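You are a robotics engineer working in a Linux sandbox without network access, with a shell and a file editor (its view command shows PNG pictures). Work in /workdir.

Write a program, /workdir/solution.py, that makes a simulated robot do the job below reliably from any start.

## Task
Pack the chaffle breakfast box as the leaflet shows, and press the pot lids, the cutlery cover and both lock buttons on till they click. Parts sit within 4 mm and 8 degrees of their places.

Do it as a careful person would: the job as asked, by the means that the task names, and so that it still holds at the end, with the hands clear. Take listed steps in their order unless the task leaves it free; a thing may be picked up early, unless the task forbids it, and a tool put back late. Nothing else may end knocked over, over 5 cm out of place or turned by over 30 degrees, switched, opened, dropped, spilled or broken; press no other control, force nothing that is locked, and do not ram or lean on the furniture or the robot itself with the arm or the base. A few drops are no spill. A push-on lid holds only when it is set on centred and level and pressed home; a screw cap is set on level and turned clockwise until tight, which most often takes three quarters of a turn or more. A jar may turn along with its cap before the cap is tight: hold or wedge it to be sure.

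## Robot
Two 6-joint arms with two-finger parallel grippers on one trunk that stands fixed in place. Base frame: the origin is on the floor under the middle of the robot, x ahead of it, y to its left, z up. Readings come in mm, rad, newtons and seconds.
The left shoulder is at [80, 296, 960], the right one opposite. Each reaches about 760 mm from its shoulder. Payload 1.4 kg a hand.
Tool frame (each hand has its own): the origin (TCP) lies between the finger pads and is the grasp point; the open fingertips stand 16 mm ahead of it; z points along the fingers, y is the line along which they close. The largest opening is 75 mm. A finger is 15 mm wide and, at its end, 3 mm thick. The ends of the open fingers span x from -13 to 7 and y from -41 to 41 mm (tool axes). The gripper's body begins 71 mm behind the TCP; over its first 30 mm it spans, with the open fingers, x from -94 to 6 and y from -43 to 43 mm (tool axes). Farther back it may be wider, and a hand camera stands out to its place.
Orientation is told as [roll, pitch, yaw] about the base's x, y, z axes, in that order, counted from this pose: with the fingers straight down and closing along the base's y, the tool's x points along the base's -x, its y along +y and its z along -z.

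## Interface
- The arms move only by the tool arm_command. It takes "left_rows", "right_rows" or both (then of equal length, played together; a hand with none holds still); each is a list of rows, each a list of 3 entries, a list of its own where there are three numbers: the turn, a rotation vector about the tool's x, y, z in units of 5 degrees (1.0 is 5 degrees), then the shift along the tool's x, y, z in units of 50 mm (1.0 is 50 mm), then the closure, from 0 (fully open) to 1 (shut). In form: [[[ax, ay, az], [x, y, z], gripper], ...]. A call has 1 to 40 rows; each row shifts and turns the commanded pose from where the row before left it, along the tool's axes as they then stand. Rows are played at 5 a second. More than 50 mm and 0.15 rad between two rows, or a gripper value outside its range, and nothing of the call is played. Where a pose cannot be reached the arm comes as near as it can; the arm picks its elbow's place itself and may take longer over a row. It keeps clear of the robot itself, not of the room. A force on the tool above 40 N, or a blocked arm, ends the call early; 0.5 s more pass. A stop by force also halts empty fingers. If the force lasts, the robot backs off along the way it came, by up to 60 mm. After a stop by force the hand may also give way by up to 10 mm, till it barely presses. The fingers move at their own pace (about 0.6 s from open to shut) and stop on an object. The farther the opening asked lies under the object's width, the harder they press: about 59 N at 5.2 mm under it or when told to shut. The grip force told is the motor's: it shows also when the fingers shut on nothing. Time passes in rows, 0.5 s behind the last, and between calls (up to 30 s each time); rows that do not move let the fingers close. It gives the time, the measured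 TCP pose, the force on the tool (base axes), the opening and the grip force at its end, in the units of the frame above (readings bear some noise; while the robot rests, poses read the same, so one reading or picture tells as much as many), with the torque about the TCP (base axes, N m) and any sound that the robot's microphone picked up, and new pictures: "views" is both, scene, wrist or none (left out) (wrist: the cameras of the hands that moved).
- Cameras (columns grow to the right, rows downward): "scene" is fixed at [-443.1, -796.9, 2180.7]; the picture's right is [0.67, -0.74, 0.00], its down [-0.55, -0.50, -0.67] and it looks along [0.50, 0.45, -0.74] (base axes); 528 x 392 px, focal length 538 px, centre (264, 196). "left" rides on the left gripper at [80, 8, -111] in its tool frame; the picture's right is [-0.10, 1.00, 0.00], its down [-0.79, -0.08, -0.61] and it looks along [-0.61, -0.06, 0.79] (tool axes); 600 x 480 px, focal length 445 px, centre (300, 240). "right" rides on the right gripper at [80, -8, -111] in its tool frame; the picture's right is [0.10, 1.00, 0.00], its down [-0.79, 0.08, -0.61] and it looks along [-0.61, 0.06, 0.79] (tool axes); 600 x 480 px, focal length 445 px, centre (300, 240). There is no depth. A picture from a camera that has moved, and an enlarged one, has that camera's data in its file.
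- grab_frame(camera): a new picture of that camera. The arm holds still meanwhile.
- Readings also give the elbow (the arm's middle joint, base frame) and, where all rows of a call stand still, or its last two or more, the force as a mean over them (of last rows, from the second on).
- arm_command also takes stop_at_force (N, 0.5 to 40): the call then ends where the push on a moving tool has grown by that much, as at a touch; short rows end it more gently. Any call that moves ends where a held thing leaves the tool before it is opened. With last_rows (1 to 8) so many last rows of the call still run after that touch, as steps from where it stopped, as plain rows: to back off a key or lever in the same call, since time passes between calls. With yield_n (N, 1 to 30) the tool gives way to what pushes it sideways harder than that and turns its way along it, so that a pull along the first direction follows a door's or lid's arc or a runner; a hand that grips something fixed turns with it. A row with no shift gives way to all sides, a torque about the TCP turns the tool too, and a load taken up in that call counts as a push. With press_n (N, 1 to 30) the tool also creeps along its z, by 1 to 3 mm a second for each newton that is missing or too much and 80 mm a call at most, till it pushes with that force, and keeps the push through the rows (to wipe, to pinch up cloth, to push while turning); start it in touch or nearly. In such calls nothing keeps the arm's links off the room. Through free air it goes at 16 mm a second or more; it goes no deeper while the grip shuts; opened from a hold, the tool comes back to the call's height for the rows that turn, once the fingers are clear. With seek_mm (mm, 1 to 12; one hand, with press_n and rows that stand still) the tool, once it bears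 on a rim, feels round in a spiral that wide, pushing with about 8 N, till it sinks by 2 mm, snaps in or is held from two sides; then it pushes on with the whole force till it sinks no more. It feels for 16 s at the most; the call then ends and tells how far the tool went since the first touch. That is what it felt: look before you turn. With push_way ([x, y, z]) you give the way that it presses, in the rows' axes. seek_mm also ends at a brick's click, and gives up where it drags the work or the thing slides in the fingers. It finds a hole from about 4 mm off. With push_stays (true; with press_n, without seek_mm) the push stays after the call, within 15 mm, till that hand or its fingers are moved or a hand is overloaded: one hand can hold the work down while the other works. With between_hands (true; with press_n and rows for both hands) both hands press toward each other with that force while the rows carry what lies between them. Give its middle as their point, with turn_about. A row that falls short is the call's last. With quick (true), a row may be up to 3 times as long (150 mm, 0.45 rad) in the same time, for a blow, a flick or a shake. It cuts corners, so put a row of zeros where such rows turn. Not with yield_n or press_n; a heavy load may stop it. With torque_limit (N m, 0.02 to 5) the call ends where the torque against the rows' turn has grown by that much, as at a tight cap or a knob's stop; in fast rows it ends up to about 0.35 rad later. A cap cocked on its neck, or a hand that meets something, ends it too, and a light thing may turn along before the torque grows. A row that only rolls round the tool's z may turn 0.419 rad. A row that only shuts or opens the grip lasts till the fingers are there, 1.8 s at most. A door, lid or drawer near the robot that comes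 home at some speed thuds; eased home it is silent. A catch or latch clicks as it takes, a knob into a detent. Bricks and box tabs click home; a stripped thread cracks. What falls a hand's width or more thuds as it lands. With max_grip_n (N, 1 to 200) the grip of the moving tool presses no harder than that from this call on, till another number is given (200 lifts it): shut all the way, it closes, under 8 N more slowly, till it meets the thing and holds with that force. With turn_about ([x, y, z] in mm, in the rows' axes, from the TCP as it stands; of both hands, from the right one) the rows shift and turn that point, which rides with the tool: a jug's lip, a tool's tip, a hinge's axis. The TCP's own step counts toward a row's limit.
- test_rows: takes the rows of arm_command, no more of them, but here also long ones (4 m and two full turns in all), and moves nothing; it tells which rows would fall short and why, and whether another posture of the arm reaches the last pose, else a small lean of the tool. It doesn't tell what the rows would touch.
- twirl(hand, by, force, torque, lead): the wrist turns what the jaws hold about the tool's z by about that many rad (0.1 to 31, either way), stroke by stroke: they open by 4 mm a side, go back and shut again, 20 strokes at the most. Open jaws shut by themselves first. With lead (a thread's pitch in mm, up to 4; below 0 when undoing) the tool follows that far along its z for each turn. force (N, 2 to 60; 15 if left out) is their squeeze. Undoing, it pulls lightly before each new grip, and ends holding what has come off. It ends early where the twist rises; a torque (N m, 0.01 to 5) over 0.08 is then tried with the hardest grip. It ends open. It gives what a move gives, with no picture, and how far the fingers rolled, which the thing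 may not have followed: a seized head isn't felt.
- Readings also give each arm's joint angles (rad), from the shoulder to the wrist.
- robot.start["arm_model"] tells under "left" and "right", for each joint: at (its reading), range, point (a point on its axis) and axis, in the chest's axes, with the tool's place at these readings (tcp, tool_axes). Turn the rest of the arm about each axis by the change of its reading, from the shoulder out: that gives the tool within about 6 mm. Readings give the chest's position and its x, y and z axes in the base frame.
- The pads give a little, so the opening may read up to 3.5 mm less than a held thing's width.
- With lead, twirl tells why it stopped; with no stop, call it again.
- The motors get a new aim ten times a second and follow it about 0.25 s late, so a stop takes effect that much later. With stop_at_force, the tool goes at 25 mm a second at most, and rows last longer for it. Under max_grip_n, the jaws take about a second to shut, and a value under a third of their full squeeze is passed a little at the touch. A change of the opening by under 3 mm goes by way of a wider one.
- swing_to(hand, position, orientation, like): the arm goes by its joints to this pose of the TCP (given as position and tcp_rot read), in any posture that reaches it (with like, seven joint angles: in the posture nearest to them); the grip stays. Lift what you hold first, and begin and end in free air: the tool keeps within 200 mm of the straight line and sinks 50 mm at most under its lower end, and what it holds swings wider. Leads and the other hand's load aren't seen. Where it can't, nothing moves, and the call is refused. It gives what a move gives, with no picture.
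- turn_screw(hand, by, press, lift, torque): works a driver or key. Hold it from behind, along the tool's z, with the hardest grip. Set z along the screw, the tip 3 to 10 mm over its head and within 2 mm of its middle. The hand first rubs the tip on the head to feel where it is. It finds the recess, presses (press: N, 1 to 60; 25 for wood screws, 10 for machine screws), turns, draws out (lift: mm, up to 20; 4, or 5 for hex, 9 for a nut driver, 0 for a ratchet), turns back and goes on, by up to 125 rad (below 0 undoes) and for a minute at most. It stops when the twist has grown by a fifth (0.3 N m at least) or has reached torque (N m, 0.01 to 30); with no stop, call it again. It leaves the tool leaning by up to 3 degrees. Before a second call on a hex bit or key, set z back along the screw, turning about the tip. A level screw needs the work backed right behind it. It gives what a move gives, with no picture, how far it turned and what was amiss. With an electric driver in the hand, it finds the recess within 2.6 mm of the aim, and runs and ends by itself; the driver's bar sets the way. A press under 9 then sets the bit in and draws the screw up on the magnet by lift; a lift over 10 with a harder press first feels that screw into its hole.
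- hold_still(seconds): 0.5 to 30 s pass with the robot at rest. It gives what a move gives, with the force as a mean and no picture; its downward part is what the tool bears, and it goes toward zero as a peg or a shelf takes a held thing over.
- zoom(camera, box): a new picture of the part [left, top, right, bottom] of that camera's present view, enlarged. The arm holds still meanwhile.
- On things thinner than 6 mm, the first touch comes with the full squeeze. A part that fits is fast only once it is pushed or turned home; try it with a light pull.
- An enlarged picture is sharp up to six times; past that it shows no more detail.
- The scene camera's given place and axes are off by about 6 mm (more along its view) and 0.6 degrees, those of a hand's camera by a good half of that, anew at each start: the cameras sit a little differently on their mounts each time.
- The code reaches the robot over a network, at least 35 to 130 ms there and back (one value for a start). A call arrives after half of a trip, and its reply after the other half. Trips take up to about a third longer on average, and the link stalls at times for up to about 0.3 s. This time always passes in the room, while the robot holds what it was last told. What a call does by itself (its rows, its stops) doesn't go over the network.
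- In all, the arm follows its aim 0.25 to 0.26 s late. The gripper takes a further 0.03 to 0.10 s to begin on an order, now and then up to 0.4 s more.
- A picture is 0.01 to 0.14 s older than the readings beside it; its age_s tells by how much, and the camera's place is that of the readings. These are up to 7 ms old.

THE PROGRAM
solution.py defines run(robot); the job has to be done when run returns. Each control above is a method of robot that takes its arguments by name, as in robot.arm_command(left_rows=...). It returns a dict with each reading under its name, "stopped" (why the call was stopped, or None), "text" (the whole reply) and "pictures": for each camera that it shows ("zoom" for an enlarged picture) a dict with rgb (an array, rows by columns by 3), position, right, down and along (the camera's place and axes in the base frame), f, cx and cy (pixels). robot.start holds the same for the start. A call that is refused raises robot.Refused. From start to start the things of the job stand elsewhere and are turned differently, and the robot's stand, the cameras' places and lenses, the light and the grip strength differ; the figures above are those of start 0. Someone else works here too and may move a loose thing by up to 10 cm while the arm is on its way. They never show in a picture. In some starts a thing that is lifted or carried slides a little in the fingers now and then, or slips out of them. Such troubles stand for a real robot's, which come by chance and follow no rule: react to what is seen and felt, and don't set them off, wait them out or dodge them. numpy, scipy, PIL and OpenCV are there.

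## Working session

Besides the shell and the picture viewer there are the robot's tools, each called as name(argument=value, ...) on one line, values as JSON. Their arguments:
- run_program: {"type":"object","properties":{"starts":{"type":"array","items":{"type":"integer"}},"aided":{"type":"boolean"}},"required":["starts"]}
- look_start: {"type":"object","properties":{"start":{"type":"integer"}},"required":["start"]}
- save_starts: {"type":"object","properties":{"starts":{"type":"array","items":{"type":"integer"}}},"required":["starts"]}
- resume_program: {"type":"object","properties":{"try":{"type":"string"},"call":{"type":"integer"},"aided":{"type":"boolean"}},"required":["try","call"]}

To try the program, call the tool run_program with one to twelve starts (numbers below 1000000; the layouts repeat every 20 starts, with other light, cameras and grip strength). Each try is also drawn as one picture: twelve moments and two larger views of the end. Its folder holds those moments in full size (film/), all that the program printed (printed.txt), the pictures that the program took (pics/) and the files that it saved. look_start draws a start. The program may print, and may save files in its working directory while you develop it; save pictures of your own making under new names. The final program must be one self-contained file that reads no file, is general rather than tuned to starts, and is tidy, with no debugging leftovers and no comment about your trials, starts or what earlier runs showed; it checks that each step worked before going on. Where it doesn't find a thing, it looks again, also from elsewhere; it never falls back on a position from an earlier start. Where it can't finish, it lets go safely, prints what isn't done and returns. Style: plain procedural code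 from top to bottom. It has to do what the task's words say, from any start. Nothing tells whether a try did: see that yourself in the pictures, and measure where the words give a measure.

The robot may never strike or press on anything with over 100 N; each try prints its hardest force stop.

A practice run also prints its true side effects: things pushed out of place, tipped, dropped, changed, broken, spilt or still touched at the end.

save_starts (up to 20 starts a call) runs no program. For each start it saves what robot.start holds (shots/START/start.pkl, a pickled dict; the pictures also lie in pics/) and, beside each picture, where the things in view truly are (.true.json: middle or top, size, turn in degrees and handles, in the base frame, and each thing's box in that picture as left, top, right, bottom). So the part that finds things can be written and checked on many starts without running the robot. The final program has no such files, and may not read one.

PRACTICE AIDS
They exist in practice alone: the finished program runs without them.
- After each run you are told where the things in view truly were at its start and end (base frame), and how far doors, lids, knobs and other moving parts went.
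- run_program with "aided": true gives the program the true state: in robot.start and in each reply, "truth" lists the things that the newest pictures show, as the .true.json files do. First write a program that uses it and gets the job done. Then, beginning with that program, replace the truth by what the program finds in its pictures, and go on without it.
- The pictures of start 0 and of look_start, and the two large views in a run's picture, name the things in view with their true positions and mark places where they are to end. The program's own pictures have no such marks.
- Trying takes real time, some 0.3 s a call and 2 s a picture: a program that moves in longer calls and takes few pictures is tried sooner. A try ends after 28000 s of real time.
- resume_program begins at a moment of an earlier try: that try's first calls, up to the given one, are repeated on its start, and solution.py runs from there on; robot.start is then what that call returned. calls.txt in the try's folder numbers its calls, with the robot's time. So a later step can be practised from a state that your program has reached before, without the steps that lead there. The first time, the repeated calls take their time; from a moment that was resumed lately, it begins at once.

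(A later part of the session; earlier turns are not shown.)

```bash
cd /workdir; cat src/k_job.py
```

```text
# ---------------------------------------------------------------- the job

# The leaflet's steps in their order: the part, what it goes on, and its seat there.
STEPS = ([('long divider', 'box', shift(z=FLOOR) @ about(2, np.pi / 2))]
         + [('short divider', 'box', shift(x, y, FLOOR)) for x, y in zip((-55, 55), DIVIDER_ROWS)]
         + [('sausage', 'box', shift(55.2, y, FLOOR + 0.2)) for y in SAUSAGE_ROWS[::-1]]
         + [('ice pack', 'box', shift(-55.2, 66.2, FLOOR))]
         + [('chaffle', 'box', shift(-55.2, y, FLOOR)) for y in CHAFFLE_ROWS]
         + [(pot, 'box', shift(x, RING_ROW, FLOOR)) for pot, x in zip(('syrup pot', 'cheese pot'), RINGS)]
         + [('pot lid', pot, shift(z=29)) for pot in ('syrup pot', 'cheese pot')]
         + [('lid', 'box', shift(z=RIM))]
         + [('button', 'box', shift(x, 0, RIM + 4.9)) for x in PINS]
         + [('fork', 'lid', shift(0, 11.8, 4.2)), ('spoon', 'lid', shift(0, -11.8, 4.2)), ('cover', 'lid', shift(z=7.3))])
FLAT = ('lid', 'ice pack', 'rack', 'cover', 'board', 'cheese pot', 'syrup pot', 'fork', 'pot lid', 'button')
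FIXED = ('rack', 'board', 'stand')


def lacking(name):
    return max(sum(step[0] == name for step in STEPS), 1) - sum(part['kind'] == name for part in PARTS)


def take_stock():
    """Looks over the table and finds all that is on it."""
    y, PARTS[1:] = WORLD['box']['pose'][1, 3], []
    views = survey((260, y - 520), (830, y + 600))
    map_table(views)
    low, high = table_corners()
    for pose in find('dividers', views, low - 40, high + 40, 1, True):
        stand = dict(kind='stand', pose=pose, place=pose, hand=None)
        PARTS.extend([stand] + [dict(kind=name, pose=pose @ seat, hand=None, on=stand) for name, seat in IN_STAND])
    for names, flat in ((FLAT, True), (('ice pack', 'chaffle', 'sausage'), False), (('spoon',), True)):
        for name in filter(lacking, names):
            PARTS.extend(dict(kind=name, pose=pose, hand=None) for pose in find(name, views, low - 40, high + 40, lacking(name), flat))
        if names is FLAT:
            recalibrate(views, [part for part in PARTS if not part.get('on')])
    for part in PARTS:
        i, j = cells(apply(part['pose'], KINDS[part['kind']]['cloud']))
        if WORLD['fixtures'][i, j].max() > TABLE + 20:
            WORLD['fixtures'][:i.max() + 40, j.min() - 10:j.max() + 10] = TABLE
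    for name, _, _ in STEPS:
        if lacking(name):
            PARTS.append(dict(kind=name, pose=None, hand=None))
            with contextlib.suppress(Setback):
                look_for(PARTS[-1])


def held():
    return [arm['part'] for arm in ARMS.values() if arm['part']]


def choose_pick(part, task):
    """The hand and the grip for picking a part up, if any: one that can set it down too, or else pass it on."""
    name, maps, options = part['kind'], relief(), []
    taken = {hand: leavings(hand, name, task) for hand in SIDE}
    for hand in hands_for(part['pose']):
        grips = picks(hand, part, maps)
        if len(grips['mark']):
            options.append((top_mark(grips) - 20, hand, grips))
            if len(taken[hand]['mark']) and grips['sound'][0]:
                both = improved(hand, name, varied(grips, 250), [taking(part, maps), task])
                options.append((top_mark(both), hand, both))
    for mark, hand, grips in list(options):
        hope = mark + 20 + top_mark(taken[OTHER[hand]]) - 8
        if 'leave' not in grips and grips['sound'][:1].any() and hope > max(option[0] for option in options) and KINDS[name]['size'][0] > 60:
            plan = plan_handover(hand, name, grips, taken[OTHER[hand]], maps)
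            if plan:
                options.append((plan['mark'] - 9.5, hand, plan['given']))
    if not options:
        return None, None
    _, hand, grips = max(options, key=lambda option: (option[2]['sound'][:1].any(), option[0]))
    return hand, some_of(grips, [0])


def park(part, hands):
    """Stands a held part on the table, within reach of one of the hands."""
    task = parking(part, relief(), hands)
    way = way_down(part, task)
    if not len(way['mark']):
        raise Setback(f'there is no way to set the {part["kind"]} down')
    set_down(part, task, way['leave'])


def change_grip(part, task, direct):
    """Passes a held part on, or stands it on the table, if that makes for a better grip; tells whether it did."""
    hand, name, maps = part['hand'], part['kind'], relief()
    taken, large = leavings(OTHER[hand], name, task), KINDS[name]['size'][0] > 60
    if large and top_mark(taken) - 7.5 > top_mark(direct):
        plan = plan_handover(hand, name, in_hand(part), taken, maps)
        if plan and plan['taken']['mark'][0] - 7.5 > top_mark(direct):
            hand_over(part, plan)
            return True
    if len(direct['mark']):
        return False
    if 'divider' in name or part['which'] and name != 'lid':
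        grips = best_of(square_grips(name, 1500))
        plan = plan_handover(hand, name, in_hand(part), some_of(grips, grips['which'] == 0), maps)
        if plan:
            hand_over(part, plan)
            return True
    park(part, [hand if top_mark(leavings(hand, name, task)) > top_mark(taken) else OTHER[hand]])
    return True


def recover(trouble):
    """Gets the hands clear after a setback and finds what has been lost."""
    print('trying again, because', trouble)
    for hand, arm in ARMS.items():
        update_held()
        part, arm['sag'] = arm['part'], 0.3 * arm['sag']
        if part and not feels(hand, part['width']):
            part['lost'] = True
            let_go(hand, 15)
        elif part and part.pop('astray', False):
            park(part, [hand])
            part['lost'] = True
        if headroom(hand, true_joints(hand)[None], relief())[0] < 0:
            rise(hand, 20)
    for hand, arm in sorted(ARMS.items(), key=lambda item: bool(item[1]['part'])):
        if any(part.get('lost') for part in PARTS) if arm['part'] else arm_gap(hand, true_joints(hand)) < 60:
            stand_aside(hand)
    for part in PARTS:
        if part.get('lost') and part['pose'] is not None:
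            look_for(part)
        part['lost'] = False


def persist(action, *arguments, tries=10):
    """Does an action, and tries it anew after each setback."""
    trouble = None
    for _ in range(tries):
        try:
            if trouble:
                recover(trouble)
            return action(*arguments)
        except TROUBLES as setback:
            trouble = setback
    raise trouble


def take_up(part, task_for):
    """Picks a part up with a task in mind; a far one is first drawn near enough for a good grip."""
    while True:
        hand, grips = choose_pick(part, task_for(relief([part])))
        stand, sound = lowest(part), bool(hand) and grips['sound'][0]
        far = min(norm((centre_of(part) - shoulder(h))[:2]) for h in SIDE) > 510
        if sound or part.get('fetches', 0) >= (4 if stand['kind'] == 'stand' else 9):
            break
        if stand['kind'] == 'stand':
            fetch(part)
        elif far and stand is part and (not hand or top_mark(grips) < 1):
            draw_near(part)
        else:
            break
        part['fetches'] = part.get('fetches', 0) + 1
    if not hand:
        part['lost'] = True
        raise Setback(f'no hand can get hold of the {part["kind"]}')
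    if sound and stand['kind'] == 'stand' and len(riders(stand)) == 1 and overturn(stand, 27):
        turn_back(hand, part)
    else:
        grab(hand, part, grips)
        lift_out(hand, part, sound)


def deliver(part, task_for, base=None):
    """Takes a part to where a task wants it, changing the grip on the way if need be; returns the hand that left it."""
    for _ in range(4):
        if not part['hand']:
            take_up(part, task_for)
        hand, task = part['hand'], task_for(relief())
        way = way_down(part, task)
        if top_mark(way) > 2.5 or not change_grip(part, task, way):
            set_down(part, task, way['leave'], base)
            return hand
    raise Setback(f'no grip serves for the {part["kind"]}')


def box_goal():
    """Where the box is within easy reach with few things in the way, and those things."""
    box, others = WORLD['box']['pose'], [part for part in standing() if lowest(part) is not WORLD['box']]
    dx, dy = (v.ravel() for v in np.meshgrid(np.arange(0., -200, -5), np.arange(-100., 101, 10)))
    corners = apply(shift(dx, dy) @ box, panel(-55, 55, -65, 65, 0))[..., :2]
    far = np.min([norm(corners - shoulder(hand)[:2]) for hand in SIDE], 0).max(1)
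    costs = (np.maximum(far - 500, 0) / 18) ** 2 + np.hypot(dx, dy) / 300 + (3 if riders(WORLD['box']) else 0.3) * (np.hypot(dx, dy) > 0)
    costs += np.maximum(400 - box[0, 3] - dx, 0) / 50 * (dx < 0)
    costs[box[0, 3] + dx - 105 < table_corners()[0][0]] = np.inf
    waiting = [part for part in others if not part.get('done')]
    for name, on, seat in STEPS:
        for part in [part for part in waiting if part['kind'] == name and on == 'box'][:1]:
            waiting = [other for other in waiting if other is not part]
            reaches = {hand: norm((centre_of(part) - shoulder(hand))[:2]) for hand in SIDE}
            hands = [hand for hand in SIDE if reaches[hand] <= max(580, min(reaches.values()))]
            far = np.min([norm(((shift(dx, dy) @ box @ seat)[:, :3, 3] - shoulder(hand))[:, :2]) for hand in hands], 0)
            costs += np.clip((far - 550) / 60, 0, 1) * (2 if 'divider' in name else 0.8)
    shares, in_way = np.linspace(0.2, 1, 5)[:, None], []
    for part in others:
        points = apply(part['pose'], KINDS[part['kind']]['cloud'])
        local = abs(apply(inverse(shift(dx * shares, dy * shares) @ box), points)[..., :2]) - [111 + 24 * (points[:, 2].max() > TABLE + 48), 83]
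        gaps = local.max(-1).min(-1)
        in_way.append((gaps.min(0) < min(6, gaps[:, dx ** 2 + dy ** 2 == 0].min() - 1)) | (gaps[-1] < (6 if part['kind'] in FIXED else 15)))
        costs += in_way[-1] * (100 if part['kind'] in FIXED or 'divider' in part['kind'] else 1 + KINDS[part['kind']]['size'][0] / 150)
    k = costs.argmin()
    return shift(dx[k], dy[k]) @ box, [part for part, hit in zip(others, in_way) if hit[k] and part['kind'] not in FIXED]


def drag_box(goal):
    """Draws the box over the table by its wall."""
    box, maps, options = WORLD['box'], relief(), []
    move = shift(*(goal - box['pose'])[:2, 3], 0)
    for hand in [hand for hand in SIDE if not ARMS[hand]['part']]:
        grips = picks(hand, box, maps)
        ease = comfort(hand, move @ box['pose'] @ grips['tool'])
        options.append((hand, best_of({**grips, 'mark': np.where(ease > 0.2, grips['mark'] + ease, -np.inf)}, 1)))
    hand, grips = max(options, key=lambda option: top_mark(option[1]))
    if not len(grips['mark']):
        raise Setback('no hand can get hold of the box')
    grab(hand, box, grips)
    drag(hand, move @ tool_pose(hand), box, move @ box['pose'])
    last_look(hand, box, tool_pose(hand) @ shift(z=HOVER), relief())


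def bring_box_near(wanted):
    """Draws the box to where the arms reach into all of it, having put aside what is in the way. A wanted part may stay in its hand."""
    box = WORLD['box']
    goal, in_way = box_goal()
    if riders(box):
        box['place'] = box['pose']
    if norm((goal - box['pose'])[:2, 3]) > 8:
        lane = [solid(np.vstack([apply(pose, block(-135, 135, -95, 95, 0, RIM)) for pose in (box['pose'], goal)]))]
        for part in [part for part in held() if in_way or part['kind'] != wanted] + in_way:
            deliver(part, lambda maps: parking(part, maps, list(SIDE), lane))
        for part in held():
            stand_aside(part['hand'])
        drag_box(goal)
    box['place'] = box['pose']


def seat_error(part, pose):
    """How far (mm) and by what angle (degrees) a part is off its seat; of cutlery, the roll is not judged."""
    shape = KINDS[part['kind']]
    turns = unscrew(inverse(pose) @ part['pose'] @ shape['alike'])[:, 3:] * [part['kind'] not in RELEASE, 1, 1]
    return centre_of(part) - apply(pose, [shape['middle']])[0], norm(turns).min() / DEG


def in_seat(part, pose):
    """Whether a part sits well enough. The ice pack has play between its walls, which is taken out later."""
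    miss, angle = seat_error(part, pose)
    return norm(miss[:2]) < (10 if part['kind'] == 'ice pack' else 3.6) and miss[2] < 3 and angle < 7


def check_seat(hand, part, seat):
    """Looks from both hands whether a part that has just been let go sits as it should, or has caught on something."""
    views, prior, pose = look_at_both(hand, part, [true_joints(hand)]), resting(part, 3, 4, 0.6), part['pose']
    seated, lean = fit_widely(part, views, prior, pose)[2], min(14 / KINDS[part['kind']]['size'][0], 0.17)
    if seated < 0.75:
        loose = resting(part, 3, 4, 10)
        fits = [fit_part(part, views, loose, start=pose @ shift(z=z) @ about(1, k * lean)) for z, k in ((0, 0), (7, 0), (7, 1), (7, -1))]
        pose, _, support, count, _ = max(fits, key=lambda fit: fit[2] * min(fit[3], 40))
        if support > max(seated + 0.1, 0.5) and count > 25:
            follow(part, pose)
            prior = loose
    if observe(views, bearers(part['on']) + [(part, prior)])[1][-1] < 0.35:
        part.update(lost=True, on=None)
        raise Setback(f'the {part["kind"]} is not in its seat')
    if not in_seat(part, part['on']['pose'] @ seat):
        raise Setback(f'the {part["kind"]} sits askew')


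def pack(part, base, seat):
    """Puts a part into its seat, unless it has just been found there, and presses it home if it is to click."""
    name = part['kind']
    if part.pop('found', False) and not part['hand'] and in_seat(part, base['pose'] @ seat):
        part.update(on=base, seat=seat)
    elif name == 'ice pack' and part.get('on') is base and norm(seat_error(part, base['pose'] @ seat)[0]) < 14 and part.get('easings', 0) < 3:
        part['easings'] = part.get('easings', 0) + 1
        check_seat(ease_off_guide(part, seat), part, seat)
    else:
        hand = deliver(part, lambda maps: seating(part, base['pose'] @ seat, maps), base)
        if name not in PRESSED or not part['clicked']:
            check_seat(hand, part, seat)
    for slack in (2, 4, 6, 9) if name == 'ice pack' else ():
        way = -(seat_error(part, base['pose'] @ seat)[0] @ base['pose'][:3, 0]) * base['pose'][:3, 0]
        if norm(way) > 2.8:
            check_seat(shove(part, way, slack), part, seat)
    if name in PRESSED and not part.get('clicked') and not press_home(part):
        part['presses'] = part.get('presses', 0) + 1
        if part['presses'] < 2 or seat_error(part, base['pose'] @ seat)[0][2] > 1:
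            raise Setback(f'the {name} has not clicked')
    part['done'] = True
    for arm in ARMS.values():
        arm['shunned'].clear()


def do_step(name, on, seat):
    """One step of the leaflet, with the part of its kind that is best to be had."""
    box, base = WORLD['box'], next(part for part in PARTS if part['kind'] == on)
    if 'place' not in box or norm((box['pose'] - box['place'])[:2, 3]) > 25:
        bring_box_near(name)
    for stray in [part for part in held() if part['kind'] != name]:
        park(stray, list(SIDE))

    def distance(part):
        return min(norm(centre_of(part) - shoulder(hand)) for hand in SIDE) * (-1 if 'divider' in name else 1)
    waiting = [part for part in PARTS if part['kind'] == name and not part.get('done')]
    if all(part['pose'] is None for part in waiting):
        look_for(waiting[0])
    part = min((part for part in waiting if part['pose'] is not None), key=lambda part: (not part['hand'], part.get('on') is not base, distance(part)))
    if name == 'lid' and not part['hand'] and part['pose'][1, 0] > 0:
        part['pose'] = part['pose'] @ about(2, np.pi)
    pack(part, base, seat)


def make_ready():
    """Finds the box, calibrates both arms on it and takes stock of the table."""
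    persist(find_box)
    for hand in ('right', 'left'):
        persist(calibrate_arm, hand)
        persist(travel, hand, home(hand))
    persist(take_stock, tries=3)


def make_safe():
    """Sets down what the hands hold and takes them clear of the table."""
    for hand, arm in ARMS.items():
        with contextlib.suppress(*TROUBLES):
            if arm['part']:
                persist(park, arm['part'], [hand], tries=2)
        with contextlib.suppress(*TROUBLES):
            grip(hand, max(arm['opening'], 30))
            arm['part'] = None
            if headroom(hand, true_joints(hand)[None], relief())[0] < 0:
                rise(hand, 20)
            travel(hand, home(hand))


def run(robot):
    left = list(STEPS)
    try:
        begin(robot)
        make_ready()
        while left:
            persist(do_step, *left[0])
            left.pop(0)
    except TROUBLES as trouble:
        print('stopped, because', trouble)
    make_safe()
    print('not in place: ' + ', '.join(step[0] for step in left) if left else 'the box is packed')
```

```bash
cd /workdir; cat src/j_handling.py
```

```text
# ---------------------------------------------------------------- handling a part

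SQUEEZE = {'sausage': 25, 'chaffle': 25, 'syrup pot': 35, 'cheese pot': 35}
ENTRY = {'long divider': 58, 'short divider': 58, 'sausage': 9, 'ice pack': 58, 'chaffle': 15, 'syrup pot': 7, 'cheese pot': 7,
         'pot lid': 9, 'lid': 16, 'button': 11, 'fork': 13, 'spoon': 13, 'cover': 10}
TIP = (0, 0, FINGERTIP)
PRESSED = ('pot lid', 'button', 'cover')
PRESSING = 18.                     # so far below a touch, the stretched arm presses with a few newtons
NUDGES = np.array(sorted(itertools.product(range(-4, 5), (-1.5, 0, 1.5), range(-5, 3)), key=lambda v: norm(np.multiply(v, [1, 2, 1]))))


def hands_for(pose):
    return [hand for hand in SIDE if norm((pose[:3, 3] - shoulder(hand))[:2]) < 800]


def hover_over(hand, tool, least, maps):
    """The lowest pose, at least so far above a tool pose, in which the hand and its load are clear of everything."""
    tools = shift(z=np.r_[np.arange(least, 135, 8), np.arange(least, 0, -8)]) @ tool
    q = solve_joints(hand, tools)
    good = np.flatnonzero(joint_room(hand, q) > 0.005)
    if not len(good):
        return links(hand, raised(hand, solve_joints(hand, tool, 0.9999), least))[6]
    return tools[good[np.minimum(headroom(hand, q[good], maps), 4).argmax()]]


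def rise(hand, least=HOVER, speed=90.):
    glide(hand, hover_over(hand, tool_pose(hand), least, relief()), speed)


def lower(hand, goal, heights, point=(0, 0, 0)):
    """Goes down by way of heights above a pose until something is in the way; tells how far above the pose it ends.

    Where the tool stays behind, it is asked once more, since that may be the joints' friction alone.
    """
    for height in heights:
        for beyond in (0, 3):
            slide(hand, shift(z=height - beyond) @ goal, 40.)
            left = (apply(tool_pose(hand), [point]) - apply(goal, [point]))[0, 2]
            if left < max(height, -1) + 4.5:
                break
        if left > height + 5.5:
            break
    return left


def press(hand, goal, point, heard):
    """Pushes a point that rides with the tool down, harder and harder, until there has been a new click; tells how high it stays."""
    arm, aside = ARMS[hand], np.zeros(3)
    for force in (6, 11, 16, 21, 26):
        spot = apply(tool_pose(hand), [point])[0]
        miss = spot - apply(goal, [point])[0]
        aside = aside - 0.5 * miss * [1, 1, 0]
        q = solve_joints(hand, shift(*aside[:2], miss[2]) @ goal)
        if joint_room(hand, q) < 0 or norm(miss[:2]) > 6 or WORLD['heard'] > heard:
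            break
        torques = joint_screws(hand, links(hand, q)).T @ np.r_[0, 0, -force, np.cross(spot, [0, 0, -force])]
        aim = np.clip(read_joints(hand, q) + arm['sag'] + torques / STIFFNESS + STICTION * np.tanh(torques / 500), LOW, HIGH)
        if norm((links(hand, aim)[6] - links(hand, arm['q'])[6])[:3, 3]) > 80:
            break
        send(hand, in_rows(hand, [arm['aim'], aim], 0.15), rest=1)
    left = (apply(tool_pose(hand), [point]) - apply(goal, [point]))[0, 2]
    slide(hand, shift(z=1) @ goal)
    return left


def touch_top(part):
    """Sets the shut fingertips on top of a part; returns the hand and its tool's pose, which is none if no hand gets there."""
    top, maps = centre_of(part) + [0, 0, KINDS[part['kind']]['size'][2] / 2], relief()
    tools = screw(RANDOM.normal(size=(2000, 6)) * [0, 0, 0, 0.3, 0.3, 0]) @ about(2, RANDOM.uniform(0, 2 * np.pi, 2000)) @ about(1, np.pi)
    tools = shift(*top) @ tools @ shift(z=-FINGERTIP)
    marks = {hand: rate(hand, shift(z=6) @ tools, 0., 0., maps, HOVER) for hand in SIDE}
    hand = max(marks, key=lambda h: marks[h].max())
    if not np.isfinite(marks[hand].max()):
        return hand, None
    tool = tools[marks[hand].argmax()]
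    grip(hand, 0)
    travel(hand, solve_joints(hand, hover_over(hand, tool, 25, maps)), maps)
    settle(hand, shift(z=8) @ tool, 1., 4, point=TIP)
    lower(hand, tool, (-3,), TIP)
    return hand, tool


def press_home(part):
    """Presses on top of a part with the shut fingertips; tells whether it clicked."""
    heard = WORLD['heard']
    hand, tool = touch_top(part)
    if tool is not None:
        press(hand, tool, TIP, heard)
        rise(hand)
    return WORLD['heard'] > heard


def shove(part, way, slack):
    """Draws a part that leaves no room for fingers along the box's floor, with the fingertips pressed on it; returns the hand.

    The hand goes farther by so many mm of slack, which the arm takes up before the part moves.
    """
    hand, tool = touch_top(part)
    if tool is not None:
        slide(hand, shift(z=-10) @ tool, 20.)
        start, aim, gone = apply(tool_pose(hand), [TIP])[0], np.zeros(3), np.zeros(3)
        for _ in range(3):
            aim += 0.9 * (way + slack * unit(way) - gone)
            slide(hand, shift(*aim[:2], -10) @ tool, 20.)
            gone = apply(tool_pose(hand), [TIP])[0] - start
        slide(hand, shift(z=4) @ tool_pose(hand), 20.)
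        follow(part, shift(*0.5 * way) @ part['pose'])
        rise(hand, 40)
    return hand


def attach(hand, part, grips, grasp):
    """Notes that a hand holds a part; of the turns that leave the part alike, it is taken to be upright to the hand."""
    grasps = grasp @ KINDS[part['kind']]['alike']
    part.update(hand=hand, on=None, grasp=grasps[grasps[:, 2, 2].round(3).argmin()], which=grips['which'][0], width=grips['width'][0], seen=False)
    ARMS[hand]['part'] = part


def let_go(hand, spare):
    """Opens the fingers so much wider than their part; where something is in their way, they ease off from it."""
    part = ARMS[hand]['part']
    update_held()
    grip(hand, part['width'] + spare)
    if ARMS[hand]['opening'] < min(part['width'] + spare, FULL_OPENING) - 1.2:
        grip(hand, ARMS[hand]['opening'] - 1)
    ARMS[hand]['part'] = part['hand'] = None


def in_hand(part):
    """The grip in which a part is held, as a table of one."""
    return dict(which=np.array([part['which']]), grip=inverse(part['grasp'])[None], width=np.array([part['width']]), mark=np.zeros(1))


def feels(hand, width):
    """Whether the shut fingers have something of about this width between them."""
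    return ARMS[hand]['opening'] > max(width - 8, 0.9)


def check_hold(part):
    """Gives the part up for lost unless it is felt between the fingers."""
    hand = part['hand']
    if not feels(hand, part['width']):
        let_go(hand, 15)
        part['lost'] = True
        raise Setback(f'the {part["kind"]} is not in the {hand} hand')


def last_look(hand, part, tool, maps):
    """Finds a part anew from close to a tool pose; returns what leads from the hand's computed pose to its true one.

    A fair fit is trusted only after the part has been looked for from elsewhere.
    """
    views, base = [look_ahead(hand, part, hover_over(hand, tool, HOVER, maps), maps)], part.get('on')
    loose = 1.5 if part['pose'][2, 3] > TABLE + 1.5 and not base or part['kind'] in ('chaffle', 'sausage') else 0.5
    warps, supports = observe(views, bearers(base) + [(part, resting(part, 3, 3, loose))])
    part['doubted'] = not part.get('doubted') and not supports[-1] > (0.55 if base or part['kind'] in ('box', 'cheese pot') else 0.72)
    if part['doubted'] or supports[-1] < 0.42:
        lowest(part)['lost'] = part['lost'] = True
        raise Setback(f'the {part["kind"]} is not where it was')
    return warps[hand]


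def tip_in(hand, part, pose, grips, maps):
    """Closes slanting fingers while they draw back, so that a part tips about its foot and comes to lie between them.

    The pose is the part's as the arm reckons. Returns the tool's new pose, its pose on the part and the slant that is left;
    none if there is no room.
    """
    name, start, count = part['kind'], tool_pose(hand), 2000
    moves = RANDOM.normal(size=(count, 6)) * [8, 0, 10, 0.1, 0.2, 0.1] * RANDOM.choice([0.3, 1], (count, 1))
    tools, poses, along = start @ screw(moves * [0, 0, 0, 1, 1, 1]), np.tile(np.eye(4), (count, 1, 1)), grips['grip'][0, 0, 3]
    across = tools[:, :3, 1] * np.sign(start[:3, 1] @ pose[:3, 1])
    level = unit(np.cross(across, [0, 0, 1]))
    poses[:, :3] = np.stack([level, across, np.cross(level, across), apply(pose, [[along, 0, 0]]) - along * level], -1)
    poses[:, 2, 3] += abs(across[:, 2]) * grips['width'][0] / 2
    tools[:, :3, 3] = apply(poses, [grips['grip'][0, :3, 3]])[:, 0] + moves[:, :3] @ start[:3, :3].T
    held = shape_grips(name, np.zeros(count, int), inverse(poses) @ tools)
    tools = poses @ held['grip']
    marks = held['mark'] + np.minimum(backing(name, held['grip']), 45) / 10 - norm(unscrew(inverse(start) @ tools) / [40, 40, 40, 0.4, 0.4, 0.4])
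    marks[(comfort(hand, tools) < 0.05) | (clearance(tools, held['width'], maps) < 2)] = -np.inf
    if not np.isfinite(marks.max()):
        return None
    grip(hand, ARMS[hand]['opening'], 15)
    for _ in range(2):
        with contextlib.suppress(Setback):
            slide(hand, tools[marks.argmax()], 25., closing=max((1 - ARMS[hand]['closure']) * FULL_OPENING - grips['width'][0] - 6, 0))
    return tools[marks.argmax()], held['grip'][marks.argmax()], np.zeros(6)


def grab(hand, part, grips):
    """Brings the fingers round a part, after a last look at it, and shuts them; returns the part's pose in the hand."""
    name, maps = part['kind'], relief()
    tool, opening = (v[0, 0] for v in taking(part, maps)['tools'](grips, grips['take']))
    on_part, before, width, span = inverse(part['pose']) @ tool, centre_of(part), grips['width'][0], grips['span'][0]
    grip(hand, opening)
    warp = last_look(hand, part, tool, maps)
    nudges, maps = on_part @ shift(*NUDGES.T * (1 if KINDS[name]['size'][2] > 40 else 0.3)), relief()
    serves = (comfort(hand, inverse(warp) @ part['pose'] @ nudges) > 0) & (clearance(part['pose'] @ nudges, np.full(len(nudges), opening), maps) > 0)
    if not serves.any() or norm(centre_of(part) - before) > 25:
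        raise Setback(f'the {name} has shifted')
    on_part = nudges[serves.argmax()]
    goal = inverse(warp) @ part['pose'] @ on_part
    hover = hover_over(hand, goal, HOVER, maps)
    if norm(unscrew(inverse(tool_pose(hand)) @ hover) * [1, 1, 1, 100, 100, 100]) > 10:
        travel(hand, solve_joints(hand, hover), maps)
    depth = max(apply(part['pose'], KINDS[name]['hull'])[:, 2].max() - apply(goal, fingers(opening))[:, 2].min(), 0)
    if settle(hand, shift(z=min(depth + 4, HOVER)) @ goal, 1.2, 3)[2] > 6 or lower(hand, goal, np.linspace(depth, 0, int(depth / 14) + 2)[1:]) > 5:
        ARMS[hand]['shunned'].append(goal)
        glide(hand, hover, 60.)
        check_around(part)
        raise Setback(f'the fingers met something beside the {name}')
    settle(hand, goal, 1., 3, 30.)
    turn = unscrew(inverse(grips['grip'][0]) @ grips['tool'][0])
    if name in ('chaffle', 'ice pack') and abs(goal[2, 1]) > 0.25 and part['pose'][2, 2] > 0.98 and not part.get('on'):
        goal, on_part, turn = tip_in(hand, part, goal @ inverse(on_part), grips, relief([part])) or (goal, on_part, turn)
    grip(hand, 0, min(SQUEEZE.get(name, 200), 200 if grips['sound'][0] else 15))
    turn = turn * np.clip((span - ARMS[hand]['opening']) / max(span - width - 2, 0.1), 0, 1)
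    grasp = screw(unscrew(inverse(tool_pose(hand)) @ goal) * [1, 0, 1, 0, 1, 0]) @ screw(turn) @ inverse(on_part)
    pushed = lowest(part) if lowest(part)['kind'] == 'stand' else part
    follow(pushed, upright(tool_pose(hand) @ grasp @ inverse(part['pose']), centre_of(part)) @ pushed['pose'])
    if not feels(hand, width) or ARMS[hand]['opening'] > span + (2.5 if grips['sound'][0] else 5):
        ARMS[hand]['shunned'].append(goal)
        grip(hand, opening)
        raise Setback(f'the fingers did not shut on the {name}')
    attach(hand, part, grips, grasp)
    return grasp


def upright(move, point):
    """What is left of a move if a point keeps its height and only turns about the vertical count."""
    return shift(*apply(move, [point])[0, :2], 0) @ about(2, unscrew(move)[5]) @ shift(*-point[:2], 0)


def lift_out(hand, part, sound):
    """Lifts a part that has been grabbed. One that has to turn into the fingers is held lightly until it hangs free."""
    if not sound:
        slide(hand, hover_over(hand, tool_pose(hand), 30 if 'divider' in part['kind'] else 12, [WORLD['fixtures']]), 30.)
        grip(hand, 0, SQUEEZE.get(part['kind'], 40))
    rise(hand, HOVER if sound else 25, 60.)
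    check_hold(part)
    part['seen'] = find_in_hand(part, [take(hand)])


def drag(hand, tool, load, pose):
    """Draws what the hand holds over the table, which brings a load to a pose, and lets go."""
    handle = ARMS[hand]['part']
    before = handle['pose']
    try:
        slide(hand, shift(z=1) @ tool, 45.)
        settle(hand, tool, 1.5, 2, 30.)
    finally:
        let_go(hand, 12)
        handle['pose'] = before
        follow(load, pose)
    rise(hand)


def overturn(stand, most):
    """By what angle the stand is turned farther than so many degrees from its place."""
    turn = heading(inverse(stand['place']) @ stand['pose'])
    return turn - np.clip(turn, -most * DEG, most * DEG)


def stand_move(hand, stand, part, most):
    """The best pose to which the hand can draw the stand by the divider that it holds, and the tool's pose there.

    It brings a part within easier reach, and leaves the stand near its place and turned by so many degrees at most.
    """
    handle, middle, start = ARMS[hand]['part'], centre_of(stand)[:2], tool_pose(hand)
    ahead, turn = RANDOM.uniform([0, -1], [1, 1], (2500, 2)).T * RANDOM.choice([0.4, 1], 2500)
    ahead[:100], turn[0] = 0, 0
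    across = stand['pose'][:2, 1] * np.sign(stand['pose'][:2, 1] @ (shoulder(hand)[:2] - middle))
    ways = (about(2, 0.3 * turn)[:, :2, :2] @ across) * 45 * ahead[:, None]
    moves = shift(*(middle + ways).T, 0) @ about(2, 0.6 * turn) @ shift(*-middle, 0)
    away, strayed = (moves @ part['pose'])[:, :2, 3] - shoulder(hand)[:2], unscrew(inverse(stand['place']) @ moves @ stand['pose'])
    askew = np.arccos(np.minimum(abs((unit(away) * (moves @ part['pose'])[:, :2, 0]).sum(1)), 1))
    worth = -np.maximum(norm(away), 490) / 25 - 2 * askew * np.clip((norm(away) - 500) / 80, 0, 1) - 0.2 * abs(turn)
    worth -= np.maximum(norm(strayed[:, :2]) - 38, 0) + np.maximum(abs(strayed[:, 5]) / DEG - most, 0)
    cloud, maps = with_riders(stand)['cloud'], relief([stand, *riders(stand)])
    for share in (1, 0.75, 0.5, 0.25):
        some = np.flatnonzero(np.isfinite(worth))
        between = start @ screw(share * unscrew(inverse(start) @ moves[some] @ start))
        free = above(shift(z=3) @ between @ inverse(start) @ stand['pose'], cloud, maps[1]) > 0
        free &= (comfort(hand, between) > 0) & (comfort(hand, shift(z=HOVER * (share == 1)) @ between) > 0)
        free[free] = clearance(shift(z=2) @ between[free], np.full(free.sum(), handle['width'] + 12 * (share == 1)), maps) > 0
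        worth[some[~free]] = -np.inf
    move = moves[worth.argmax()]
    return move @ stand['pose'], move @ start


def fetch(part):
    """Turns the stand with a far divider toward the arm and draws it nearer."""
    stand, maps = part['on'], relief()
    options = [(hand, handle, picks(hand, handle, maps)) for handle in riders(stand) for hand in hands_for(handle['pose'])]
    hand, handle, grips = max(options, key=lambda option: top_mark(option[2]))
    if not len(grips['mark']):
        raise Setback(f'no hand can get hold of the {part["kind"]}')
    grab(hand, handle, some_of(grips, [0]))
    handle['on'] = stand
    if ARMS[hand]['opening'] < grips['width'][0] + 3:
        grip(hand, 0)
    pose, tool = stand_move(hand, stand, part, 22 + abs(overturn(stand, 22)) / DEG)
    drag(hand, tool, stand, pose)
    look_for(stand)


def leaning_tools(away, count):
    """Tool poses that lean the way the arm reaches, with the lowest of the shut fingertips at the origin."""
    yaw, lean, roll = RANDOM.uniform([-0.6, 0.3, -2.1], [0.6, 1.3, 2.1], (count, 3)).T
    tools = about(2, np.arctan2(away[1], away[0]) + yaw) @ about(1, -lean) @ about(2, roll) @ about(1, np.pi)
    tips = apply(tools, finger_corners(1, FINGER[:1]))
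    return shift(*-tips[..., :2].mean(1).T, -tips[..., 2].min(1)) @ tools


def sweeps(part, away, count=30000):
    """Strokes through the end of a part, which swing that end toward the arm."""
    tools, points = leaning_tools(away, count), apply(part['pose'], KINDS[part['kind']]['hull'])
    beyond, gap, height, course = RANDOM.uniform([4, 9, 3, 0.3], [20, 22, 28, 0.8], (count, 4)).T
    ahead, top = unit(tools[:, :2, 2]), points[:, 2].max() - TABLE
    sideways = ahead[:, ::-1] * [-1, 1] * RANDOM.choice([-1, 1], (count, 1))
    corners = points[((sideways - 0.3 * ahead) @ points[:, :2].T).argmin(1), :2]
    ways = np.cos(course)[:, None] * sideways - np.sin(course)[:, None] * ahead
    tools = shift(*(corners + beyond[:, None] * ahead - gap[:, None] * ways).T, TABLE + height) @ tools
    touch, lever = (height - beyond * tools[:, 2, 2] / norm(tools[:, :2, 2])) / top, (centre_of(part)[:2] - corners) @ away
    worth = np.minimum(beyond, 14) / 3 - 5 * touch - 3 * ways @ away + np.minimum(lever, 5) / 6 - 6
    serves = (touch < 0.75) & ((tools[:, :2, 0] * sideways).sum(1) > -0.05) & (ways @ away < -0.2)
    return dict(tool=tools, way=np.c_[ways * (gap + 80)[:, None], 0 * gap], push=0 * gap, gain=0 * gap + 5 * (1 - (part['pose'][:2, 0] @ away) ** 2),
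                mark=np.where(serves, worth, -np.inf))


def excess(poses):
    """By how many mm a lying part is too far for a grip; it may be farther where it lies along the arm's reach."""
    aways = [poses[..., :2, 3] - shoulder(hand)[:2] for hand in SIDE]
    return np.min([norm(away) - 510 - 130 * (unit(away) * poses[..., :2, 0]).sum(-1) ** 2 for away in aways], 0)


def pulls(part, away, count=40000):
    """Strokes that hook the fingertips over the far edge of a part and draw it toward the arm; one that stands tips over that way."""
    tools, heights, middle = leaning_tools(away, count), np.zeros(MAP_SIZE, np.float32), part['pose'] @ shift(*KINDS[part['kind']]['middle'])
    stamp(heights, solids_of([part]))
    aside, beyond, course, length = RANDOM.uniform([-12, 8, -0.7, 40], [12, 26, 0.7, 170], (count, 4)).T
    ahead, stands = unit(tools[:, :2, 2]), middle[2, 2] > 0.9
    spots = middle[:2, 3] + aside[:, None] * ahead[:, ::-1] * [-1, 1]
    inside = (heights[cells(spots[:, None] + np.arange(50)[:, None] * ahead[:, None])] > heights.max() - 4).sum(1)
    ways = -(about(2, course)[:, :2, :2] @ ahead[..., None])[..., 0] * (60 if stands else length[:, None])
    gain = 12 * abs(unit(ways) @ middle[:2, 1]) if stands else (excess(middle) - excess(shift(*ways.T, 0) @ middle)) / 15
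    worth = np.minimum(beyond, 20) / 3 - 8 * tools[:, 2, 2] - abs(aside) / 8 - 5 * course ** 2 - 8
    return dict(tool=shift(*(spots + (inside + beyond)[:, None] * ahead).T, heights.max() + 4) @ tools, way=np.c_[ways, 0 * course],
                push=np.full(count, PRESSING + 4), gain=gain, mark=np.where(inside > 0, worth, -np.inf))


def best_stroke(hand, part, away):
    """The stroke that brings a part nearest, cut short where something is in the way."""
    strokes, maps, options = together(pulls(part, away), sweeps(part, away)), relief([part]), []
    strokes['mark'] = rate(hand, strokes['tool'], 0., strokes['mark'], relief(), 25)
    strokes, lanes = best_of(strokes), np.where(WORLD['table'], maps[1], 2 * TABLE)
    for share in np.linspace(0.1, 1, 10):
        moves = shift(*strokes['way'].T * share)
        tools, poses = moves @ strokes['tool'], shift(z=4) @ moves @ part['pose']
        free = (comfort(hand, tools) > 0) & (clearance(shift(z=-strokes['push'] / 5) @ tools, np.zeros(len(tools)), maps) > 0)
        strokes = some_of(strokes, free & ((above(poses, KINDS[part['kind']]['cloud'], lanes) > 0) | (norm(moves[:, :3, 3]) < 35)))
        options.append({**strokes, 'way': strokes['way'] * share, 'mark': strokes['mark'] + strokes['gain'] * share})
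    options = together(*options)
    return best_of(some_of(options, norm(options['way']) > 30), 1)


def draw_near(part):
    """Brings a part that is too far for a grip nearer, with a stroke of the shut fingertips."""
    hand = min(SIDE, key=lambda h: norm(centre_of(part) - shoulder(h)))
    away, before, maps = unit((centre_of(part) - shoulder(hand))[:2]), centre_of(part), relief()
    stroke = best_stroke(hand, part, away)
    if not len(stroke['mark']):
        raise Setback(f'no hand can get at the {part["kind"]}')
    tool, way, push = stroke['tool'][0], stroke['way'][0], -stroke['push'][0] * np.r_[0.35 * away, 1]
    grip(hand, 0)
    warp = last_look(hand, part, tool, maps)
    tool = inverse(warp) @ shift(*centre_of(part) - before) @ tool
    travel(hand, solve_joints(hand, hover_over(hand, tool, 25, maps)), maps)
    settle(hand, tool, 1.5, 3, point=TIP)
    part['lost'] = True
    for move in (push, way + push, way + push * [1, 1, 0] - 8 * unit(way) + [0, 0, 4]):
        slide(hand, shift(*move) @ tool, 30.)
    rise(hand, 60)
    follow(part, shift(*0.7 * way) @ part['pose'])
    look_for(part)
    part['lost'] = False


def turn_back(hand, part):
    """Turns the stand back toward its place by its last divider, and lifts that out."""
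    stand, grips = part['on'], picks(hand, part, relief())
    maps, middle = relief([stand, part]), centre_of(stand)[:2]
    for share in (1, 0.8, 0.5, 0.25):
        tools = shift(*middle, 0) @ about(2, -share * overturn(stand, 24)) @ shift(*-middle, 0) @ part['pose'] @ grips['grip']
        grips = best_of({**grips, 'mark': grips['mark'] + 3 * (comfort(hand, tools) > 0.1) * (clearance(tools, grips['width'] + 12, maps) > 0)})
    grab(hand, part, some_of(grips, [0]))
    stand['pose'], tool = stand_move(hand, stand, part, 24)
    slide(hand, shift(z=1) @ tool, 45.)
    settle(hand, tool, 1.5, 2, 30.)
    lift_out(hand, part, grips['sound'][0])


def hand_over(part, plan):
    """Passes a part to the other hand."""
    giver, name, grips = part['hand'], part['kind'], plan['taken']
    taker, maps, width, back = OTHER[giver], relief(), grips['width'][0], backing(name, grips['grip'][0])
    grip(taker, width + 18)
    travel(giver, solve_joints(giver, plan['pose'] @ inverse(part['grasp'])), maps)
    travel(taker, solve_joints(taker, plan['pose'] @ grips['grip'][0] @ shift(z=-back - 30)), maps, rest=1)
    views, before = [take(giver), take(taker)], inverse(part['grasp'])
    check_hold(part)
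    find_in_hand(part, views)
    warps, _ = observe(views, [(part, gripped(part))])
    if norm(unscrew(part['grasp'] @ before) * [1, 1, 1, 30, 30, 30]) > 6:
        raise Setback(f'the {name} has slid in the fingers')
    goal = inverse(warps[taker]) @ warps[giver] @ part['pose'] @ grips['grip'][0]
    there = all(norm(settle(taker, goal @ shift(z=-way), 1.2, 4, 40.)) < 4 for way in (back, 0))
    if there:
        grip(taker, 0, SQUEEZE.get(name, 200))
    if not there or not feels(taker, width) or ARMS[taker]['opening'] > width + 5:
        grip(taker, width + 18)
        withdraw(taker, back + 30)
        raise Setback(f'the {taker} hand did not get the {name}')
    back = backing(name, inverse(part['grasp']))
    let_go(giver, 14)
    attach(taker, part, grips, inverse(grips['grip'][0]))
    withdraw(giver, back + 30)
    travel(giver, home(giver), maps)
    check_hold(part)


def withdraw(hand, way):
    """Goes back along the fingers, so far or as far as the arm can."""
    tools = tool_pose(hand) @ shift(z=-np.arange(way, 0, -5))
    slide(hand, tools[(joint_room(hand, solve_joints(hand, tools)) > 0).argmax()], 80.)


def way_down(part, task):
    """The best way of setting a part down as it is held, in a table that is empty if there is none."""
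    best = with_task(part['hand'], in_hand(part), task, more=6)
    if len(best['mark']):
        best = together(best, with_task(part['hand'], in_hand(part), task, best['leave'], more=4))
    return best_of(best, 1)


def look_at_both(hand, part, busy):
    """Pictures of a part from both hands; if it is held, also of where it will be at the given joint angles."""
    update_held()
    cloud = KINDS[part['kind']]['cloud']
    cloud = cloud[::len(cloud) // 20 + 1]
    spots = np.vstack([apply(links(hand, q)[6] @ part['grasp'], cloud) for q in busy] if part['hand'] else [apply(part['pose'], cloud)])
    return watch(OTHER[hand], spots + [0, 0, 1], busy, around(part)) + [take(hand)]


def roll_to_wall(hand, part, tool):
    """Rolls the ice pack from a tool pose till its foot is at the box's wall, from where it falls clear of the divider's guide."""
    top = apply(part['grasp'], [[0, 0, 50]])[0]
    pivot = shift(*apply(tool, [top])[0]) @ about(2, heading(WORLD['box']['pose']))
    with contextlib.suppress(Setback):
        settle(hand, pivot @ about(0, 4 * DEG) @ inverse(pivot) @ tool, 1., 2, 25., top)


def ease_off_guide(part, seat):
    """Pinches an ice pack that has caught on the divider's guide and lets it fall anew; returns the hand that did it."""
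    maps, box = relief(), WORLD['box']
    hand, grips = max(((hand, picks(hand, part, maps)) for hand in SIDE), key=lambda option: top_mark(option[1]))
    if not len(grips['mark']):
        part['lost'] = True
        raise Setback('no hand can get hold of the ice pack')
    grab(hand, part, some_of(grips, [0]))
    roll_to_wall(hand, part, shift(z=2) @ tool_pose(hand))
    let_go(hand, 4)
    part.update(pose=box['pose'] @ seat, on=box, seat=seat)
    rise(hand, 40)
    return hand


def set_down(part, task, way, base=None):
    """Sets a held part down: into a seat on a base, or on the table."""
    hand, name = part['hand'], part['kind']
    pose, drop = task['poses'](way)[0], task['drop'](way)[0]
    seat = inverse(base['pose']) @ pose if base else pose
    entry = max(ENTRY[name] if base else 0, drop)
    maps, heard = relief(), WORLD['heard']
    tool = shift(z=drop) @ pose @ inverse(part['grasp'])
    travel(hand, solve_joints(hand, hover_over(hand, tool, max(task['lift'] - drop, 10), maps)), maps, rest=1)
    for attempt in range(6):
        before = inverse(part['grasp'])
        both = base or attempt or not part['seen']
        views = look_at_both(hand, part, [true_joints(hand), solve_joints(hand, tool)]) if both else [take(hand)]
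        check_hold(part)
        part['seen'] = find_in_hand(part, views, 0.85 if attempt else 0.7)
        if not part['seen'] and base and attempt:
            part['astray'] = True
            raise Setback(f'the {name} is not to be seen in the hand')
        warps, supports = observe(views, bearers(base) + [(part, gripped(part))])
        if base and np.max(supports[:2 if base['kind'] == 'lid' else 1]) < 0.4:
            WORLD['box']['lost'] = True
            raise Setback('the box is not where it was')
        slid = norm(unscrew(part['grasp'] @ before) * [1, 1, 1, 40, 40, 40]) > 5
        goal = inverse(warps[hand]) @ (base['pose'] if base else np.eye(4)) @ seat @ inverse(part['grasp'])
        if comfort(hand, shift(z=drop) @ goal) < 0 or slid and not np.isfinite(task['judge'](hand, in_hand(part), way)).all():
            raise Setback(f'the {name} has slid in the fingers')
        goal = shift(*RANDOM.normal(size=2) * 0.4 * max(attempt - 1, 0)) @ goal
        point = apply(part['grasp'], [KINDS[name]['middle']])[0]
        off = (apply(tool_pose(hand), [point]) - apply(goal, [point]))[0]
        if base and norm(off[:2]) > 2.5 and off[2] > entry + 8:
            settle(hand, shift(z=off[2]) @ goal, 2., 3, 50., point)
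        settle(hand, shift(z=entry + 4) @ goal, 0.6 if base else 2., 9, 50., point)
        end = drop if drop > 0.5 else -3.5
        heights = [h for h in (entry - 2, entry - 7, *np.linspace(entry - 7, end, int(entry / 16) + 2)[1:-1]) if h > end + 2] + [end]
        left = lower(hand, goal, heights, point)
        if name in PRESSED and base and (left < entry - 4 or attempt):
            left = press(hand, goal, point, heard) - 1
        if left < (drop + 3 if base else 7) or WORLD['heard'] > heard and name in PRESSED:
            break
        glide(hand, hover_over(hand, goal, max(entry + 10, left + 10, task['lift']), maps), 60.)
        if attempt and not base and part['seen']:
            stamp(WORLD['fixtures'], moved(pose, [solid(block(-25, 25, -25, 25, 0, left))]))
            raise Setback(f'something is in the way of the {name}')
    else:
        rise(hand, 10)
        raise Setback(f'the {name} does not go in')
    if name == 'ice pack' and base:
        roll_to_wall(hand, part, shift(z=drop) @ goal)
    elif drop <= 0.5 and not (name in PRESSED and base):
        slide(hand, shift(z=(tool_pose(hand) - goal)[2, 3]) @ goal)
    let_go(hand, RELEASE.get(name, 4) if base else 10)
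    part.update(pose=(base['pose'] if base else np.eye(4)) @ seat, on=base, seat=seat, clicked=WORLD['heard'] > heard)
    rise(hand, max(40, TABLE + RIM + 8 - apply(tool_pose(hand), [TIP])[0, 2]) if base else 40)
```

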